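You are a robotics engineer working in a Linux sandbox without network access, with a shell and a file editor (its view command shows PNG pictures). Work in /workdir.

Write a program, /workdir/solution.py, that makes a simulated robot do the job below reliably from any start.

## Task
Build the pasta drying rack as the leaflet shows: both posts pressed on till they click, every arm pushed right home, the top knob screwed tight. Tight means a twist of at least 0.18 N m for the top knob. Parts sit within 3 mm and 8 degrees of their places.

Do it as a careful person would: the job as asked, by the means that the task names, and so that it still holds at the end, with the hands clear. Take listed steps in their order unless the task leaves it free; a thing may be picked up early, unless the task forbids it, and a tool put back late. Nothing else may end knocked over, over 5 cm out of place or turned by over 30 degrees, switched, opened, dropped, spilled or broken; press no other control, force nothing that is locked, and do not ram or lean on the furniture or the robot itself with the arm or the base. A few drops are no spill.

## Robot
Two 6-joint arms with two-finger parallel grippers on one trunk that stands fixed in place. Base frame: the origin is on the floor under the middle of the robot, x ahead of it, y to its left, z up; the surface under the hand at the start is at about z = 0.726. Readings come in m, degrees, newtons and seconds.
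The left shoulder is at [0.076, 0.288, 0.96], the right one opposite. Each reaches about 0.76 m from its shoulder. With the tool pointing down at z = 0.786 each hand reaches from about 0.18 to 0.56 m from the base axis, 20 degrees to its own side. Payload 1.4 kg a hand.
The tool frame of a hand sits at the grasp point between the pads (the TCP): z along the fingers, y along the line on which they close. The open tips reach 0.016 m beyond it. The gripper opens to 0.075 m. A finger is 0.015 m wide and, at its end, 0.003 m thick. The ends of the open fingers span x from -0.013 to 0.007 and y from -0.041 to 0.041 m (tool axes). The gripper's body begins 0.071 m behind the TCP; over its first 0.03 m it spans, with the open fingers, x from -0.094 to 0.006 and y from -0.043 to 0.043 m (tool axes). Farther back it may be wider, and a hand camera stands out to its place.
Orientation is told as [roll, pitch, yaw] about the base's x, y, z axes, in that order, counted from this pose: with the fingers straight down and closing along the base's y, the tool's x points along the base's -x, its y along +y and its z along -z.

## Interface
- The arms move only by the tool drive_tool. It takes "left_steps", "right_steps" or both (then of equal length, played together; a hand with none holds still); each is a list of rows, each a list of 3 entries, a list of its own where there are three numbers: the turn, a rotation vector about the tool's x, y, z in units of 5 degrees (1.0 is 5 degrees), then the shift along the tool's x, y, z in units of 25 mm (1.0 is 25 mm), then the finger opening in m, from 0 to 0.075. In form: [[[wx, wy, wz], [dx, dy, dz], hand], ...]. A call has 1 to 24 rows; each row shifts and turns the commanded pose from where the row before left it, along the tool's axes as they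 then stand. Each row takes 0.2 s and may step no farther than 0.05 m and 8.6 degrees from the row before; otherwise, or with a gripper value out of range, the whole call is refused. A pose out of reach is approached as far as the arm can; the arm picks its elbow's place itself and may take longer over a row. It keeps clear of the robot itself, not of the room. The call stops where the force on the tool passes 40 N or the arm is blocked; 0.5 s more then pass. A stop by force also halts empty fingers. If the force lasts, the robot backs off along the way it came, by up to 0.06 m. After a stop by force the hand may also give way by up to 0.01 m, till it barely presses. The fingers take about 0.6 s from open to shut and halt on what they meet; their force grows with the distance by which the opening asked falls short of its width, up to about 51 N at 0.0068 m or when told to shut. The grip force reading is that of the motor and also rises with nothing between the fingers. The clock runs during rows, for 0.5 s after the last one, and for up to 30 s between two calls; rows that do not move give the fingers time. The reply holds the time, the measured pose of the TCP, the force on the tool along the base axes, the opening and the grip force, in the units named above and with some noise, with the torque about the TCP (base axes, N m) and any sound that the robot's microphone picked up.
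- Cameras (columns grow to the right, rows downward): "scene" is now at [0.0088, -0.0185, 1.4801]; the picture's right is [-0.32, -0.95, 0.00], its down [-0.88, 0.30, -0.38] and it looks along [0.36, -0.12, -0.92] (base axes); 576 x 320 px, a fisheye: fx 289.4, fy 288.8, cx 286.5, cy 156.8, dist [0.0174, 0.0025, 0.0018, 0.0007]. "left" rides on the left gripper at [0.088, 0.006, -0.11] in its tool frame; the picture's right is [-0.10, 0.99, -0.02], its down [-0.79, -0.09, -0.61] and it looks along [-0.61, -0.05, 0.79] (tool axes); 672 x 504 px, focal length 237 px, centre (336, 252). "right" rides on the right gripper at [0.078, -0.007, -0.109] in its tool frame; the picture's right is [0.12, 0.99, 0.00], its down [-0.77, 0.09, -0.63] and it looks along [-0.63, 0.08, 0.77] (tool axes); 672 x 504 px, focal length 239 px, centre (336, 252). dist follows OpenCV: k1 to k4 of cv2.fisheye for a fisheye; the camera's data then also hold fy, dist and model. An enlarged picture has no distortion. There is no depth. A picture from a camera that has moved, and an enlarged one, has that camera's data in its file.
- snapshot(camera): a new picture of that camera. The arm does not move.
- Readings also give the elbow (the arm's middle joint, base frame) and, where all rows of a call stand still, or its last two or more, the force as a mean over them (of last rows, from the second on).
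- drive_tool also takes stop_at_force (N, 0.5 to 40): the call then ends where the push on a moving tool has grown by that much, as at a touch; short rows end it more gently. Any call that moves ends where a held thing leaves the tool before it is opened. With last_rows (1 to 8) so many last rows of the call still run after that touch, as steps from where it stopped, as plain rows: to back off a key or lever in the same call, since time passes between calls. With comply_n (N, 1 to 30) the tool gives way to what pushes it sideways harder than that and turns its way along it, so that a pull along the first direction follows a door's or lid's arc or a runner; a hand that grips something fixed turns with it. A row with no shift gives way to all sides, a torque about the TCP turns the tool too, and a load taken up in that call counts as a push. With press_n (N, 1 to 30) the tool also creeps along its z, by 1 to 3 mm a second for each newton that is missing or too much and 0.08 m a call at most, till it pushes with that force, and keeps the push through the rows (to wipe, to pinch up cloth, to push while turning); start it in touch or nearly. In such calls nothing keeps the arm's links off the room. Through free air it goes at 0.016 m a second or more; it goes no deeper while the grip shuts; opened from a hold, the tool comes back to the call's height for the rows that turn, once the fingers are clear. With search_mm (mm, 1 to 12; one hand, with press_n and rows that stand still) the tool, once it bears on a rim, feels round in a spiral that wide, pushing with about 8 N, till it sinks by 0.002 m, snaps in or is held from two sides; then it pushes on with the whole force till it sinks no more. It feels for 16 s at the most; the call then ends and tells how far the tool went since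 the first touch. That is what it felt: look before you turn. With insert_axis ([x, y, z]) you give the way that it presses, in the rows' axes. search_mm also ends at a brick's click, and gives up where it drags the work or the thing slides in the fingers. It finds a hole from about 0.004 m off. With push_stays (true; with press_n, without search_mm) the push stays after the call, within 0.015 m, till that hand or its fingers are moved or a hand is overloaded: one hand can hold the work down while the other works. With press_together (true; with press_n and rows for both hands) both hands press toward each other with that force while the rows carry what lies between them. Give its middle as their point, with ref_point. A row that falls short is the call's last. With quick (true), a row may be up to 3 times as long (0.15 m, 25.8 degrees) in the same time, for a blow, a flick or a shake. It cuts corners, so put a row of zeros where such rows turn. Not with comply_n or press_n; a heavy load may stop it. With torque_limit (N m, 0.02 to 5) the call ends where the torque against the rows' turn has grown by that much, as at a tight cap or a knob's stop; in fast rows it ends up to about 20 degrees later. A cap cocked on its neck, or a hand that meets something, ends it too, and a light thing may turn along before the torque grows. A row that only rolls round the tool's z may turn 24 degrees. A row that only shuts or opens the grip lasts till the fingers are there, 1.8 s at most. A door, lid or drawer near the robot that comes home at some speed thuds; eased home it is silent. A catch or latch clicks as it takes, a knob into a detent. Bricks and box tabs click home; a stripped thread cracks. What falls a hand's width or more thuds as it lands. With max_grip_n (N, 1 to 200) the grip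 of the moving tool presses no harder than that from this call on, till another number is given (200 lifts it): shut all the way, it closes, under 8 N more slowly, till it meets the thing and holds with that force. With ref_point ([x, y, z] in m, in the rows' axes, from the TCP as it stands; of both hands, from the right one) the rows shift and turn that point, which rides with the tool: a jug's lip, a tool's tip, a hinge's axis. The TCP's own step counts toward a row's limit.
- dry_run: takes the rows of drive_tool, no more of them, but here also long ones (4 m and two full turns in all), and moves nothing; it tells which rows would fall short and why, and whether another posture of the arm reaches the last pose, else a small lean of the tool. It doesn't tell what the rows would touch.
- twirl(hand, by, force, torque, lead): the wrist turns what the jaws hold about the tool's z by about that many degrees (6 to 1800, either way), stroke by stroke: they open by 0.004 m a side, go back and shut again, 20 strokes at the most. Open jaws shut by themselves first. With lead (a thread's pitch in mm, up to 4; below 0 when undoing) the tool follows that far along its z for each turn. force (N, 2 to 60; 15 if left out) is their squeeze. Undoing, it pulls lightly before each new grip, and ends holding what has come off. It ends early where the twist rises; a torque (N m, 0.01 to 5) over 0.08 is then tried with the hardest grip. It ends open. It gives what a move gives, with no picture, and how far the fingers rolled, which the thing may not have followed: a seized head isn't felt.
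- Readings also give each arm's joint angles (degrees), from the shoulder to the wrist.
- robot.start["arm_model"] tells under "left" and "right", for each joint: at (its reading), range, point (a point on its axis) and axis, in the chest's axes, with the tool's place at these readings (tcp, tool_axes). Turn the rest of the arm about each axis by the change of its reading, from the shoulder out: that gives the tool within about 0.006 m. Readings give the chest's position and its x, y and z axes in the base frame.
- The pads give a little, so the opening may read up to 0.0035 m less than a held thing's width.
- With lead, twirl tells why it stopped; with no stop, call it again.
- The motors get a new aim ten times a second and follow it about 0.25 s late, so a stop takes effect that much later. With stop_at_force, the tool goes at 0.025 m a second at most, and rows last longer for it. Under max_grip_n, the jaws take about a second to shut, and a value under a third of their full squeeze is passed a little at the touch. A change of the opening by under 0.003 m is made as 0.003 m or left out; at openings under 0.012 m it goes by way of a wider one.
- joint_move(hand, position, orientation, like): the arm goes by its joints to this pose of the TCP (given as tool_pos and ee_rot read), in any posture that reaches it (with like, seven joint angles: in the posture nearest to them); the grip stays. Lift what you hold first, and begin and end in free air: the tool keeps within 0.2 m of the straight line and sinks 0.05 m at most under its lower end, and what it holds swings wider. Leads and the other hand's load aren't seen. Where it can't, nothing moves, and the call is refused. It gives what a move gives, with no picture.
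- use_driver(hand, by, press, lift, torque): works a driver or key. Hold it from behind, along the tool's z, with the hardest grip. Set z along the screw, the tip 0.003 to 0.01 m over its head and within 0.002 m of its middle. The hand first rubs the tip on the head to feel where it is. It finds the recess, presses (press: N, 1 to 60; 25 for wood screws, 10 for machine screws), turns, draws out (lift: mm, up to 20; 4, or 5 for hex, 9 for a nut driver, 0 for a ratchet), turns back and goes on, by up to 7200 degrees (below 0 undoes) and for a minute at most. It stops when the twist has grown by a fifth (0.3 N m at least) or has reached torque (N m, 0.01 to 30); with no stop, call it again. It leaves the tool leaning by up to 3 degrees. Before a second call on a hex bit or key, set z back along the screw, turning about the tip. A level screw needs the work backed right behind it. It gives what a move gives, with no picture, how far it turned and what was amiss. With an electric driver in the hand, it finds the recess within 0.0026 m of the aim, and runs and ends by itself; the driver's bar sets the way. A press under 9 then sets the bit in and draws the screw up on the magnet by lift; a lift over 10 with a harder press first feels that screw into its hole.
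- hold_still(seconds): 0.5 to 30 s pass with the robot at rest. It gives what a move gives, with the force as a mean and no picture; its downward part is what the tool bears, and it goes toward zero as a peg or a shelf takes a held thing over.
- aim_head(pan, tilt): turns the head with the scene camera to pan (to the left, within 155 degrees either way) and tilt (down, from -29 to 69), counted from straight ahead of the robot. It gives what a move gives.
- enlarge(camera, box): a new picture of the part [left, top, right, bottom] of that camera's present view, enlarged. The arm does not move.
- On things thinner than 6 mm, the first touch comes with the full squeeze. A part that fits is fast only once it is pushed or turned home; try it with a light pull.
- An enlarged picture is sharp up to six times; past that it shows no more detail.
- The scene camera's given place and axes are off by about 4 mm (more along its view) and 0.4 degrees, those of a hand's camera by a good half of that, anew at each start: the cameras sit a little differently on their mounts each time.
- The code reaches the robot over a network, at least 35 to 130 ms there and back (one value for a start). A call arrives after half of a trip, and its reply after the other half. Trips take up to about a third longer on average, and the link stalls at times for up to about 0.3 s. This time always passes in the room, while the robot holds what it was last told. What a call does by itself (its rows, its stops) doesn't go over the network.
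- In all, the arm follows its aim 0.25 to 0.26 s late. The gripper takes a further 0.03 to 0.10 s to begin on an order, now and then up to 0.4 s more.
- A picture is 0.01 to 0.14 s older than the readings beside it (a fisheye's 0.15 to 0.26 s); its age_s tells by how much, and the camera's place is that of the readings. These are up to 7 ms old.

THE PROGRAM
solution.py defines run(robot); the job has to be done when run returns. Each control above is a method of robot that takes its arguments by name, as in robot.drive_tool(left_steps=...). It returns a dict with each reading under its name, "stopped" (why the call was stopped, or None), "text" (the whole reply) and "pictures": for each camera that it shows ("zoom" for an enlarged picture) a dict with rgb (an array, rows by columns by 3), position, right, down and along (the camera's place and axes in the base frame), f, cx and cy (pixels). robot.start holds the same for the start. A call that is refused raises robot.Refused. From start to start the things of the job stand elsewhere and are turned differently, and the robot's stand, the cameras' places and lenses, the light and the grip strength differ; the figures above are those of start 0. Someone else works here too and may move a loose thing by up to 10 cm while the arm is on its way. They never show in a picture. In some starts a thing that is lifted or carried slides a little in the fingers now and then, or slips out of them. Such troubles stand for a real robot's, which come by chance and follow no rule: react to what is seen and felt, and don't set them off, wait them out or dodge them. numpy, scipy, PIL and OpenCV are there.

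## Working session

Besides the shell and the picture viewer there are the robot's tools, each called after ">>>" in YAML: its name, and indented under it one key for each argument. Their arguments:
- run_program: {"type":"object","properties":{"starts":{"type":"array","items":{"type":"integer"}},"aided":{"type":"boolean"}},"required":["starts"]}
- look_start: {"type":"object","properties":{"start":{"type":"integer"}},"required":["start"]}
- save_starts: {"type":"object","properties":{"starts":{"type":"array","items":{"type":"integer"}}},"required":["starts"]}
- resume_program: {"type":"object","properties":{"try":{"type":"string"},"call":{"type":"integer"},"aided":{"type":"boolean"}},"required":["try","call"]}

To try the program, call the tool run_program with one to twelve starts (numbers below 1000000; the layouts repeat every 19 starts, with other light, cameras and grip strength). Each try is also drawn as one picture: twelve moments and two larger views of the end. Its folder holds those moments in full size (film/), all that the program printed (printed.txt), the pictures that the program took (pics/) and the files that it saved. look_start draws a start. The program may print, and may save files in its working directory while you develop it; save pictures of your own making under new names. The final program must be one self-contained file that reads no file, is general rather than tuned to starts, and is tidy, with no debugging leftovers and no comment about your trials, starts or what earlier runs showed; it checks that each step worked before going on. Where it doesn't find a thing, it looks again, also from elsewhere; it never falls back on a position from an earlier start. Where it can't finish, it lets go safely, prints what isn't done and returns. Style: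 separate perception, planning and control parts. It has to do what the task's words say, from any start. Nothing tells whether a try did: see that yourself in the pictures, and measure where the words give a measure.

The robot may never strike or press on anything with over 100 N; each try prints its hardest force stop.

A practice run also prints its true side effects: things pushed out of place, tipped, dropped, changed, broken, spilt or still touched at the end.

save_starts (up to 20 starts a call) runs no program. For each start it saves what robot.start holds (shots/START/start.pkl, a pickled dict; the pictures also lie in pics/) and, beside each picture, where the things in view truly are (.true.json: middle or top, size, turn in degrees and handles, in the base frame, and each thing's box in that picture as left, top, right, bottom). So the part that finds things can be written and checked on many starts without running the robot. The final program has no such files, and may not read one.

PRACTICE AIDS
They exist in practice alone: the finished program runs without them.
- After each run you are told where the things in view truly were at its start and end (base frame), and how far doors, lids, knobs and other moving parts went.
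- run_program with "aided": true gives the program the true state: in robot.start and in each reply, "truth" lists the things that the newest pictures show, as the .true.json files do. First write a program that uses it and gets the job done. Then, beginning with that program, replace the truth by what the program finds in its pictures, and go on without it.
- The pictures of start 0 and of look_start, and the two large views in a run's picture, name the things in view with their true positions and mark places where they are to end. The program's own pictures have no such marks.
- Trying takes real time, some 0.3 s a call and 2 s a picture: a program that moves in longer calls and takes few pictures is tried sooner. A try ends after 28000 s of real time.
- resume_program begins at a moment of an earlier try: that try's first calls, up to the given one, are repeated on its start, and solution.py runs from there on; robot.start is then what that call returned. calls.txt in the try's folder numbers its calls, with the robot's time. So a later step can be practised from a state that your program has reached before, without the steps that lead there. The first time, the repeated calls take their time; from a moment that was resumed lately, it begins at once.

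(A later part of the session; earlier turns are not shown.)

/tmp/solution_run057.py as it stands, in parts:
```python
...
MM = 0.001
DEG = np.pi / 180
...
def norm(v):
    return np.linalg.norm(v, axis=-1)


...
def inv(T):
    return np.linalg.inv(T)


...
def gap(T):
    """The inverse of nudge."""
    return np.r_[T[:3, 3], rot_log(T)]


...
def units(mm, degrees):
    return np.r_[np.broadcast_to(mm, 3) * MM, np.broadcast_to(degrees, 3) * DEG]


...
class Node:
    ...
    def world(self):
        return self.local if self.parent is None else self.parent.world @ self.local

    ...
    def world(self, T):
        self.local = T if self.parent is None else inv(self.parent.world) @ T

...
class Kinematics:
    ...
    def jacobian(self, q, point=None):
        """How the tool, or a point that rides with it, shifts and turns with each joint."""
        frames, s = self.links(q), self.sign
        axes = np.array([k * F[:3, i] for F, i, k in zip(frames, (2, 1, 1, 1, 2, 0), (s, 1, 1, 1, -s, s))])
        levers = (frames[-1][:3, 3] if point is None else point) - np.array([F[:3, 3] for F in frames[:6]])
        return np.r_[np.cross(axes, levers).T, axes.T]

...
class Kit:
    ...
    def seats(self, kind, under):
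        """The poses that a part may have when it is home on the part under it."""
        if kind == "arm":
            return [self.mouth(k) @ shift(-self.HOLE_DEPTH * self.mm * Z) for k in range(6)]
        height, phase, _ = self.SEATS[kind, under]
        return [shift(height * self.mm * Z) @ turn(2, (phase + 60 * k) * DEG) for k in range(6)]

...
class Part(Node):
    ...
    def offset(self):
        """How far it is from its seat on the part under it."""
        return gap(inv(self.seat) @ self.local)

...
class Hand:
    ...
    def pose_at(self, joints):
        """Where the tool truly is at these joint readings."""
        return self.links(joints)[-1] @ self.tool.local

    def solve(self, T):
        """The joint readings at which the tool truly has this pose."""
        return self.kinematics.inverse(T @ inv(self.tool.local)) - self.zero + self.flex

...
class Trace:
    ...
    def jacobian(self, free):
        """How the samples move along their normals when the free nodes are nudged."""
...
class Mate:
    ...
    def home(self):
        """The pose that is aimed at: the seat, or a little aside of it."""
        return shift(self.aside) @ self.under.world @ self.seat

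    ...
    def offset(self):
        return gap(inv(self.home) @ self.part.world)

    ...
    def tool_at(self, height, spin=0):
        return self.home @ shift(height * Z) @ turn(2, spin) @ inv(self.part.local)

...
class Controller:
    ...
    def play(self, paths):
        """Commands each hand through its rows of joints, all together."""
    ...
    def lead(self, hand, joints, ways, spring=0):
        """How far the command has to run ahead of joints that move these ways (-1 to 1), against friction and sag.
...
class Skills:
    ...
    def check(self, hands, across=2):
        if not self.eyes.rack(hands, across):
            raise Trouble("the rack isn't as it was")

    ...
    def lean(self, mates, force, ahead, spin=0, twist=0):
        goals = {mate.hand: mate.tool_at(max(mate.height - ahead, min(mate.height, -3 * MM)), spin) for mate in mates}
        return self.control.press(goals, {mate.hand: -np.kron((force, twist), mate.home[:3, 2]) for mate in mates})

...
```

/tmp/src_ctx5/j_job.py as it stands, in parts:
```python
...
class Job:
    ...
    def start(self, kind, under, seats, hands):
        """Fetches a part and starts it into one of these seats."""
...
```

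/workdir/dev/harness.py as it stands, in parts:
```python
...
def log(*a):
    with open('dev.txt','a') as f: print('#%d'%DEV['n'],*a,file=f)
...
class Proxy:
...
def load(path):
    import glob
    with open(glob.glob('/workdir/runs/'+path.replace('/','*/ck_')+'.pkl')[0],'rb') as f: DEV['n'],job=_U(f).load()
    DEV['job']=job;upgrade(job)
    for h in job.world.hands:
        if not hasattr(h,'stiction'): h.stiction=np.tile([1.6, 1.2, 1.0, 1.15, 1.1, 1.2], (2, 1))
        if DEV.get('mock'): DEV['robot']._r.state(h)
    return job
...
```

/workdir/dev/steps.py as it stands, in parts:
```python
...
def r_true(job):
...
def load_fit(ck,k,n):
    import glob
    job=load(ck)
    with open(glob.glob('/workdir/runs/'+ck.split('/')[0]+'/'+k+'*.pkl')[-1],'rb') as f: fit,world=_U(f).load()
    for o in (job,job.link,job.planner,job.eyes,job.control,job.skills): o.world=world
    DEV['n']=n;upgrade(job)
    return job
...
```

```bash
cd /workdir; dev/lt 072 | grep -A1 "PULL" | grep -v "^--" | paste - - | sed -E 's/z \[.*//' | cut -c1-160
```

```text
#360 PULL (0, 15) 1 [-5.78 -0.84 0.35] [1.73 0.59 1.2 ] 1.9 1.9	#361 R [83.5 84.7] roll [9, 43] 
#362 PULL (0, 15) 2 [-3.72 -2.52 0.22] [1.44 1.61 1.35] 3.8 3.6	#363 R [84.7 87.7] roll [8, 43] 
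#378 PULL (0, 0) 1 [-3.7 -1.06 0.52] [-1.32 1.48 2.04] 2.8 -1.0	#379 R [83.5 84.7] roll [7, 57] 
#380 PULL (0, 0) 2 [-5.55 -3.01 -0.11] [-3.19 4.38 0.67] 3.3 -1.0	#381 R [83.5 84.7] roll [8, 57] 
#382 PULL (0, 0) 3 [0.04 -4.65 0.38] [-2.51 5.26 0.04] 3.6 -0.7	#383 R [84.7 84.5] roll [8, 57] 
#384 PULL (0, 0) 4 [-1.24 -5.51 0.27] [-1.8 5.97 0.06] 3.8 -0.5	#385 R [84.7 84.5] roll [8, 57] 
#395 PULL (0, 15) 1 [-3.79 -1.82 -0.17] [0.91 2.69 -0.04] 6.7 -0.3	#396 R [84.7 88.8] roll [7, 72] 
#397 PULL (0, 15) 2 [-5.88 -2.88 -0.04] [1.44 4.55 -0.24] 6.9 -0.2	#398 R [84.7 88.6] roll [8, 72] 
#399 PULL (0, 15) 3 [-4. -4.22 -0.01] [-0.49 6.61 -0.04] 6.9 0.1	#400 R [84.7 88.6] roll [7, 72] 
#401 PULL (0, 15) 4 [-6.69 -5.59 0.43] [0.13 6.7 -0.2 ] 7.2 0.6	#402 R [84.9 88.6] roll [7, 71] 
#417 PULL (0, 15) 1 [-4.06 -1.41 0.03] [2.53 -1.18 1.03] 7.1 -3.3	#418 R [83.7 89.8] roll [7, 97] 
#419 PULL (0, 15) 2 [-6.12 -3.22 -0.26] [-0.66 3.68 0.15] 7.3 -2.5	#420 R [84. 89.6] roll [7, 97] 
#421 PULL (0, 15) 3 [-5.69 -4.35 0.2 ] [-0.07 4.77 0.27] 7.4 -2.3	#422 R [83.7 89.6] roll [7, 97] 
#423 PULL (0, 15) 4 [-5.97 -5.2 -0.09] [-0.84 7.2 -0.21] 7.6 -1.8	#424 R [83.7 89.8] roll [7, 97] 
#439 PULL (0, 15) 1 [-1.01 -0.3 1.4 ] [2.76 -1. 1.18] 6.5 -6.0	#440 R [84.7 87.7] roll [7, 126] 
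#441 PULL (0, 15) 2 [-3.56 -2.46 -0.01] [1.56 0.29 0.06] 6.8 -5.0	#442 R [84.7 87.7] roll [7, 125] 
#443 PULL (0, 15) 3 [-4.75 -3.72 -0.24] [1.57 3.73 -0.11] 7.2 -4.4	#444 R [84.7 87.7] roll [7, 126] 
#445 PULL (0, 15) 4 [-6.64 -3.35 0.18] [0.04 3.63 -0.12] 10.4 -3.0	#446 R [84.7 92.6] roll [7, 126] 
#462 PULL (0, 15) 1 [-3.83 -0.89 0.57] [1.07 -0.02 0.13] 8.9 -9.4	#463 R [84.5 86.7] roll [7, 157] 
#464 PULL (0, 15) 2 [-4.16 -2.3 0.08] [0.11 1.52 -0.03] 9.8 -7.8	#465 R [84.5 88.6] roll [7, 156] 
#482 PULL (0, 15) 1 [-2.35 -0.91 0.12] [2.56 -1.8 2.18] 9.6 -12.9	#483 R [84.5 85.9] roll [7, 173] 
#484 PULL (0, 15) 2 [-5.92 -3.46 0.12] [1.36 1.47 1.4 ] 10.5 -12.6	#485 R [83.7 86.7] roll [7, 173] 
#486 PULL (0, 15) 3 [-2.06 -5. -0.05] [1.41 2.1 0.82] 10.8 -12.2	#487 R [83.7 86.7] roll [7, 173] 
#488 PULL (0, 15) 4 [-1.94 -5.98 -0.07] [1.65 3.41 0.93] 11.1 -12.1	#489 R [83.7 86.7] roll [7, 174] 
#506 PULL (0, 15) 1 [-4.69 -2.65 0.02] [-1.08 2.44 0.2 ] 13.0 -17.9	#507 R [84.7 85.7] roll [7, 163] 
#508 PULL (0, 15) 2 [-6.23 -3.3 0.22] [-1.61 4.13 0.27] 13.8 -18.5	#509 R [84.7 85.5] roll [7, 163] 
#510 PULL (0, 15) 3 [-1.22 -4.72 1.2 ] [-0.05 2.59 -0.41] 14.0 -18.2	#511 R [84.7 85.5] roll [7, 163] 
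#512 PULL (0, 15) 4 [-1.34 -5.54 1.58] [-1.88 4.73 -0.03] 14.3 -17.9	#513 R [84.7 85.5] roll [7, 163] 
```

```bash
cd /workdir
cat >> dev/steps.py <<'EOF'
def wiggle(job,mates,force,amp,strokes=6,per=3):
    c=job.control;paths={};springs={}
    for m in mates:
        hand=m.hand;h=max(m.height-2*MM,min(m.height,-3*MM));load=-np.kron((force,0),m.home[:3,2])
        marks=[m.offset[5]]+[amp*DEG*(-1)**k for k in range(strokes)]+[0]
        spins=np.concatenate([np.linspace(a,b,per+1)[1:] for a,b in zip(marks,marks[1:])])
        line=np.r_[hand.joints[None],hand.solve(np.array([m.tool_at(h,s) for s in spins]))];paths[hand]=[]
        for before,joints in zip(line,line[1:]):
            point=(hand.pose_at(joints)@hand.point)[:3,3]
            spring=springs[hand]=hand.kinematics.jacobian(joints,point).T@load/c.STIFFNESS
            windup=c.lead(hand,joints,np.clip((joints-before)/(0.25*DEG),-0.8,0.8),spring)
            paths[hand].append(joints+windup+c.FLEX*spring-hand.flex)
    for hand in paths: hand.flex=c.FLEX*springs[hand];paths[hand]+=paths[hand][-1:]*2
    c.play(paths);r=job.link.reply
    log('wiggle',force,amp,*[(m.offset/units(1,1)).round(1) for m in mates],*[np.array(r.get(m.hand.name+"_mean force",r[m.hand.name+"_force"])) for m in mates])
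    return r_true(job)
def upright(job,mates):
    for m in mates: m.seat=min(job.world.kit.seats('arm','hub'),key=lambda S:norm(gap(inv(S)@m.seat)))
EOF
cat > dev/x15.py <<'EOF'
def run(robot):
    Proxy(robot)
    job=load_fit('054_start258/pair5','k0327',327) if robot.start['time_s']<650 else load('065_start258/entered')
    w=job.world;s=job.skills
    mates=[h.mate for h in w.hands]
    upright(job,mates)
    for f in (3.6,7.8,11): s.lean(mates,f,2*MM)
    r_true(job)
    for f in (12,13,14,15,16,16,16,16): wiggle(job,mates,f,3.5)
    for f in (12,6,0): s.lean(mates,f,0)
    r_true(job)
EOF
sed -i "s/robot.start\['time_s'\]<650/robot.start.get('time_s',0)<650/" dev/x15.py; dev/mk dev/x15.py
```

```text
(no output)
```

>>> resume_program:
  try: "054_start258"
  call: 327
  aided: true

```text
start 258: the program ran to its end; ended at 626 s after 25 calls; force stops 0; side effects: rack arm1 is still touched; rack arm7 is still touched; picture: runs/073_start258/film.png
truly, at the start (base frame, m): rack foot middle [0.336, -0.074, 0.757], turned 144.0 degrees; six-sided hub middle [0.578, -0.024, 0.75], turned 126.0 degrees; drying arm middle [0.396, 0.072, 0.755], turned 171.0 degrees; drying arm middle [0.402, 0.112, 0.755], turned 171.0 degrees; drying arm middle [0.409, 0.152, 0.755], turned 171.0 degrees; drying arm middle [0.415, 0.192, 0.755], turned 171.0 degrees; drying arm middle [0.421, 0.233, 0.755], turned 171.0 degrees; drying arm middle [0.427, 0.273, 0.755], turned 171.0 degrees; six-sided hub middle [0.495, -0.377, 0.753], turned 27.0 degrees; drying arm middle [0.35, -0.235, 0.755], turned -9.0 degrees; drying arm middle [0.344, -0.275, 0.755], turned 171.0 degrees; drying arm middle [0.338, -0.315, 0.755], turned 171.0 degrees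; drying arm middle [0.332, -0.356, 0.755], turned 171.0 degrees; drying arm middle [0.326, -0.396, 0.755], turned 171.0 degrees; drying arm middle [0.32, -0.436, 0.755], turned 171.0 degrees; long post middle [0.493, -0.1, 0.754], turned -9.0 degrees
truly, at the end (base frame, m): rack foot middle [0.354, -0.056, 0.757], turned -160.0 degrees; six-sided hub middle [0.578, -0.024, 0.75], turned 125.0 degrees; drying arm middle [0.291, 0.001, 0.924], turned 138.0 degrees; drying arm middle [0.371, 0.027, 0.923], turned 79.0 degrees; drying arm middle [0.409, 0.152, 0.755], turned 171.0 degrees; drying arm middle [0.415, 0.192, 0.755], turned 171.0 degrees; drying arm middle [0.421, 0.233, 0.755], turned 171.0 degrees; drying arm middle [0.427, 0.273, 0.755], turned 171.0 degrees; six-sided hub middle [0.354, -0.055, 0.918], turned 138.0 degrees; drying arm middle [0.419, -0.11, 0.923], turned 140.0 degrees; drying arm middle [0.336, -0.138, 0.923], turned -102.0 degrees; drying arm middle [0.338, -0.315, 0.755], turned 171.0 degrees; drying arm middle [0.332, -0.356, 0.755], turned 171.0 degrees; drying arm middle [0.326, -0.396, 0.755], turned 171.0 degrees; drying arm middle [0.32, -0.436, 0.755], turned 171.0 degrees; long post middle [0.354, -0.056, 0.851], turned -42.0 degrees
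```

```bash
cd /workdir; dev/lt 073 | cut -c1-160
```

```text
#328 lean 3.6 True [-0.3 -0.6 9.1 0.2 0.4 -0.3] [0.1 -2.1 9.5 -0.2 0.3 -0.4] [-5.74 5.2 -2.9 ] [-6.28 -3.93 -1.81]
#329 lean 7.8 True [0.5 -1.2 9.1 -0.4 -0.4 -0.1] [0.9 -1.4 8. -0.1 -0.3 -0.3] [-3.92 10.87 -2.41] [-6.88 -10.93 -2.24]
#330 lean 11 True [-0.2 -1.6 8.7 -0.3 -0.3 -0.2] [1. -1.4 7.7 0.3 -0.3 -0.5] [-0.59 12.22 -0.46] [-3.4 -12.26 -0.43]
#331 R [93.2 93.2] roll [4, 4] z [0.925, 0.924] [0.349, -0.066, 0.919] 1
#332 wiggle 12 3.5 [0.8 -2.5 5.2 -0.5 0.4 -0.2] [-0.5 -0.9 -0.8 0.1 0.9 -0. ] [-4.66 12.31 -3.65] [3.48 -9.56 2.56]
#333 R [87.9 84.9] roll [4, 4] z [0.924, 0.923] [0.35, -0.065, 0.919] 1
#334 wiggle 13 3.5 [1.8 -2.2 3.8 -0.7 -0.3 -0. ] [-0.6 0.6 -4.5 0.4 0.2 -0.2] [-4.49 14.68 -2.64] [3.05 -11.98 3.52]
#335 R [84.5 84. ] roll [4, 5] z [0.923, 0.924] [0.352, -0.063, 0.918] 0
#336 wiggle 14 3.5 [1.8 -2.8 4.7 -0.9 -0.5 -0.1] [-1. 0.9 -5.4 0.7 0.3 0. ] [-4.19 15.49 -3.15] [2.92 -12.97 3.98]
#337 R [84.5 84. ] roll [5, 5] z [0.924, 0.924] [0.352, -0.062, 0.918] 0
#338 wiggle 15 3.5 [1.8 -3.1 5.6 -1. -0.3 0. ] [-0.6 1.2 -6.2 0.7 0.2 -0. ] [-4.27 16.95 -2.96] [2.9 -14.14 3.83]
#339 R [84.5 84.2] roll [4, 5] z [0.923, 0.924] [0.353, -0.061, 0.918] 0
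#341 wiggle 16 3.5 [1.9 -3.2 7.7 -1.1 -0.5 -0.2] [-0.8 1.4 -8.4 0.4 0.5 0. ] [-3.88 17.88 -3.14] [3.02 -14.67 3.62]
#342 R [84.5 84. ] roll [5, 4] z [0.924, 0.923] [0.353, -0.059, 0.918] 0
#343 wiggle 16 3.5 [2. -3.4 8.8 -1. -0.4 0.2] [-0.6 1.4 -9.3 0.9 0.5 -0.1] [-4.51 17.46 -3.25] [2.77 -14.51 3.81]
#344 R [84.5 84.2] roll [5, 4] z [0.924, 0.923] [0.354, -0.058, 0.918] 0
#345 wiggle 16 3.5 [2. -3.8 9.9 -1. -0.4 0. ] [-0.7 1.7 -10.7 0.8 0.4 0.2] [-3.84 17.2 -2.86] [2.92 -14.9 3.78]
#346 R [84.5 84. ] roll [5, 4] z [0.924, 0.923] [0.354, -0.057, 0.918] 0
#347 wiggle 16 3.5 [2.3 -3.7 11.2 -1. -0.4 0. ] [-0.8 1.8 -12.3 0.9 0.3 0.4] [-4.15 17.35 -2.95] [2.56 -15.23 4.42]
#348 R [84.5 84. ] roll [5, 4] z [0.924, 0.923] [0.354, -0.056, 0.918] 0
#349 lean 12 True [1.4 -3.2 11.7 -0.8 -0.3 -0.1] [-0.6 1.2 -12.5 0.8 0.4 0.3] [2.72 9.29 -1.43] [-6.37 -13.39 -0.47]
#350 lean 6 True [1.1 -2.7 11.6 -0.4 -0.2 -0.1] [-1. 1.4 -12.7 0.5 0.4 0.4] [4.47 2.9 -0.02] [-4.37 -7.22 -1.25]
#351 lean 0 True [1.1 -3.6 12.7 -0.4 -0.1 -0.2] [-1.4 1.5 -13.3 0.3 0.5 0.5] [5.71 -3.35 1.06] [-3.79 -2.67 -1.4 ]
#352 R [83.7 84.9] roll [5, 4] z [0.923, 0.923] [0.354, -0.055, 0.918] 0
```

```bash
cd /workdir && ls && wc -l src/*.py
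```

```text
__pycache__
dev
pics
runs
shots
solution.py
src
start0
view
worlds
   223 src/a_geometry.py
   104 src/b_shapes.py
   171 src/c_parts.py
   199 src/c_world.py
   238 src/d_vision.py
   238 src/e_survey.py
   309 src/f_eyes.py
   447 src/g_planning.py
   203 src/h_control.py
   360 src/i_skills.py
   279 src/j_job.py
  2771 total
```

```bash
cd /workdir && cat src/h_control.py
```

```text
# ======================================================================================
# Control: driving the soft arms
# ======================================================================================


class Link:
    """Passes calls to the robot, and each reply's readings on to the world."""

    def __init__(self, robot, world):
        self.robot, self.world = robot, world
        self.start = self.reply = robot.start

    def call(self, name, **arguments):
        try:
            reply = getattr(self.robot, name)(**arguments)
        except self.robot.Refused as refusal:
            raise Trouble(f"the robot refused {name}: {refusal}") from None
        if "left_tool_pos" in reply:
            self.reply = reply
            for hand in self.world.hands:
                hand.update(reply)
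        for hand in self.world.hands:
            if hand.mate and any(sound in str(reply.get("heard")) for sound in ("snap", "click")):
                hand.held.clicked = True
        return reply


class Controller:
    """Moves the arms. It keeps track of each commanded pose, from which the rows of a call go on."""

    FRICTION = np.array([0.43, 0.38, 0.5, 0.62, 0.66, 0.6]) * DEG
    SCATTER = np.array([0.2, 0.17, 0.2, 0.13, 0.08, 0.08]) * DEG
    STRETCHED = np.array([0, 0.6, 0.6, 0.2, 0, 0]) * DEG
    STIFFNESS = np.array([80.0, 80.0, 80.0, 10.0, 10.0, 10.0])
    FLEX, MOST_WINDUP = 0.06, 27 * DEG

    def __init__(self, link, world, planner):
        self.link, self.world, self.planner = link, world, planner

    @staticmethod
    def strides(hand, path):
        """The steps between rows of joints, where 1 is the longest that a row may take."""
        poses = hand.kinematics.forward(path)
        steps = inv(poses[:-1]) @ poses[1:]
        return np.maximum(norm(steps[:, :3, 3]) / 0.045, norm(rot_log(steps)) / (7.5 * DEG)) + 1e-9

    def play(self, paths):
        """Commands each hand through its rows of joints, all together."""
        count = max(map(len, paths.values()))
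        paths = {hand: np.array([self.commanded(hand), *path] + [path[-1]] * (count - len(path))) for hand, path in paths.items()}
        pieces = np.ceil(np.max([self.strides(*item) for item in paths.items()], 0) / 1.03).astype(int)
        divided = lambda path: np.vstack([np.linspace(a, b, n + 1)[1:] for a, b, n in zip(path, path[1:], pieces)])
        poses = {hand: hand.kinematics.forward(divided(path)) for hand, path in paths.items()}
        for first in range(0, pieces.sum(), 24):
            self._drive({hand: [hand.aim, *poses[hand][first:first + 24]] for hand in poses})

    def _drive(self, poses):
        """One call that steps each hand through its poses. After a row out of reach, the command stays at the row before."""
        steps = {}
        for hand, chain in poses.items():
            gaps = [gap(inv(A) @ B).round(9) / units(25, 5) for A, B in zip(chain, chain[1:])]
            steps[hand.name + "_steps"] = [[step[3:].tolist(), step[:3].tolist(), float(hand.opening)] for step in gaps]
        reply = self.link.call("drive_tool", **steps)
        balked = {hand: int(re.search(r"\d+", text)[0]) for hand in poses for key, text in reply.items()
                  if key.startswith(hand.name + " hand out of reach")}
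        for hand, chain in poses.items():
            hand.aim, hand.flex = (hand.reading, np.zeros(6)) if reply["stopped"] else (chain[balked.get(hand, 0) - 1], hand.flex)
        mishap = next((key for key in reply if "leant on" in key), reply["stopped"])
        if mishap or any(norm(difference(poses[hand][-1], hand.reading) / units(12, 6)) > 1 for hand in balked):
            raise Trouble(mishap or "a pose was out of reach")
        for hand in balked:
            self.jump(hand, hand.joints)

    def jump(self, hand, joints):
        """Lets the robot find its own way to these joints, which sets the commanded pose anew."""
        T = hand.kinematics.forward(joints)
        angles = Rotation.from_matrix(T[:3, :3] @ np.diag([-1.0, 1.0, -1.0])).as_euler("xyz", degrees=True)
        self.link.call("joint_move", hand=hand.name, position=T[:3, 3].tolist(), orientation=angles.tolist(),
                       like=np.insert(joints / DEG, 2, 0).tolist())
        hand.aim = T

    def lead(self, hand, joints, ways, spring=0):
        """How far the command has to run ahead of joints that move these ways (-1 to 1), against friction and sag.

        spring is how far each joint's spring is to be wound up besides, to push on something.
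        """
        own = hand.kinematics.weight(joints) / self.STIFFNESS
        mass = Kit.MASS[hand.held.kind] if hand.held else 0
        load = -9.81 * mass * hand.kinematics.jacobian(joints)[2] / self.STIFFNESS - spring
        return (self.FRICTION + 0.15 * np.abs(own + load)) * ways - 0.025 * own - load

    def rows(self, hand, waypoints, pace):
        """Rows along joint waypoints that start and end gently; pace 1 is the longest step allowed."""
        dense = np.vstack([leg(a, b, 0.5 * DEG) for a, b in zip(waypoints, waypoints[1:])])
        way, speed = np.r_[0, np.cumsum(self.strides(hand, dense))], [1.0]
        while sum(speed) * pace < way[-1]:
            count = len(speed) + 1
            speed = [min(1.0, (i + 1) / 3, (count - i) / 3) for i in range(count)]
        marks = np.cumsum(speed) / sum(speed) * way[-1]
        return np.array([np.interp(marks, way, column) for column in dense.T]).T

    def commanded(self, hand):
        return hand.kinematics.inverse(hand.aim)

    def travel(self, hand, goal):
        """Takes an arm to these joints by a free route."""
        route = self.planner.route(hand, goal)
        rows = self.rows(hand, [self.commanded(hand)] + route[1:], 0.7 if hand.held else 1.0)
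        self.play({hand: rows})
        self.jump(hand, goal + self.lead(hand, goal, np.clip((goal - hand.joints) / (0.4 * DEG), -0.8, 0.8)))

    @staticmethod
    def line(hand, T, count):
        """So many rows of joints that take the tool to this pose, with what it holds going straight."""
        ends = hand.tool.world @ hand.point, T @ hand.point
        return hand.solve(np.array([blend(*ends, t) for t in np.linspace(0, 1, count)]) @ inv(hand.point))

    def glide(self, goals, pace=0.25):
        """Moves each hand's tool in a straight line to its goal."""
        paths = {}
        for hand, T in goals.items():
            line = self.line(hand, T, 16)
            margins = hand.kinematics.margin(line)
            if margins.min() < min(margins[0], 0) - 1.5 * DEG:
                raise Trouble(f"the {hand.name} hand can't reach along its line")
            rows = self.rows(hand, line, pace)
            ways = np.clip(np.diff(np.r_[line[:1], rows], axis=0) / (0.1 * DEG), -1, 1)
            led = [q + self.lead(hand, q, way) for q, way in zip(rows, ways)]
            paths[hand] = [*led, led[-1], rows[-1]]
        self.play(paths)

    def correction(self, hand, T, leeway):
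        """How far a tool is from its goal in leeways, now and after a tap, and the steps of the fewest joints for that tap.

        leeway tells what it may be off along and round the axes of the held part, or else of the tool.
        """
        now, goal = hand.tool.world @ hand.point, T @ hand.point
        weigh = np.kron(np.eye(2), goal[:3, :3].T) / leeway[:, None]
        slopes, miss = weigh @ hand.kinematics.jacobian(hand.joints, now[:3, 3]), weigh @ difference(goal, now)
        scatter = self.SCATTER + self.STRETCHED * min(1, np.exp((48 * DEG - hand.joints[2]) / (12 * DEG)))
        options = []
        for used in list(itertools.product((0, 1), repeat=6))[1:]:
            step = np.linalg.lstsq(np.r_[slopes * used, np.eye(6) / (10 * DEG)], np.r_[miss, np.zeros(6)], rcond=None)[0]
            left, noise = norm(miss - slopes @ step), norm(norm(slopes.T) * scatter * used)
            options.append((np.hypot(3 * left, noise), np.hypot(left, noise), step * used))
        return norm(miss), *min(options, key=lambda option: option[0])[1:]

    def tap(self, steps, learn=True):
        """Knocks joints over their friction by these steps, and learns how hard a knock that takes."""
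        before, paths = {hand: hand.joints for hand in steps}, {}
        for hand, step in steps.items():
            q, ways = hand.joints, np.sign(step) * np.where(step > 0, *hand.stiction)
            knock = q + self.lead(hand, q, ways) + step + np.clip(0.2 * step, -0.2 * DEG, 0.2 * DEG)
            paths[hand] = [knock, knock, q + step + self.lead(hand, q, 0)]
        self.play(paths)
        for hand, step in steps.items() if learn else ():
            went = (hand.joints - before[hand]) * np.sign(step)
            lack = np.where(went < 0.04 * DEG, np.maximum(np.abs(step), 0.13 * DEG), 0.5 * (np.abs(step) - went))
            change = np.clip(lack / (self.lead(hand, hand.joints, 1) - self.lead(hand, hand.joints, 0)), -0.2, 0.3)
            hand.stiction = np.clip(hand.stiction + change * np.array([step > 0, step < 0]), 0.5, 3)

    def settle(self, goals, leeway=units(1.5, 2), tries=8):
        """Taps the joints until each tool is within the leeway of its goal, or as near as taps will bring it."""
        for k in range(tries):
            fixes = {hand: self.correction(hand, T, leeway) for hand, T in goals.items()}
            steps = {hand: step for hand, (miss, after, step) in fixes.items() if miss > max(1, after * (0.5 + k / tries))}
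            if not steps:
                break
            self.tap(steps)

    def press(self, goals, loads):
        """Leans each tool toward its goal, where it would put this force and torque on the held part's end.

        Each joint is a spring, so each is commanded beyond its place by its own share of the load.
        Returns False, without moving, where the joints can't be wound up so far.
        """
        paths, springs = {}, {}
        count = 2 + int(max(norm(difference(T, hand.tool.world)[3:]) for hand, T in goals.items()) / (3 * DEG))
        for hand, T in goals.items():
            line, paths[hand] = self.line(hand, T, count), []
            for before, joints in zip(line, line[1:]):
                point = (hand.pose_at(joints) @ hand.point)[:3, 3]
                spring = springs[hand] = hand.kinematics.jacobian(joints, point).T @ loads[hand] / self.STIFFNESS
                windup = self.lead(hand, joints, np.clip((joints - before) / (0.25 * DEG), -0.8, 0.8), spring)
                paths[hand].append(joints + windup + self.FLEX * spring - hand.flex)
                if not np.abs(windup).max() < self.MOST_WINDUP or hand.kinematics.margin(paths[hand][-1]) < -1.5 * DEG:
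                    return False
        for hand, path in paths.items():
            hand.flex = self.FLEX * springs[hand]
            paths[hand] = [(self.commanded(hand) + path[0]) / 2, *path, path[-1], path[-1]]
        self.play(paths)
        return True

    def relax(self, *hands):
        """Ends any push of these hands, all at once."""
        self.press({hand: hand.tool.world for hand in hands}, dict.fromkeys(hands, np.zeros(6)))

    def grip(self, openings):
        for hand, opening in openings.items():
            hand.opening = opening
        self.play({hand: [self.commanded(hand)] * 3 for hand in openings})
```

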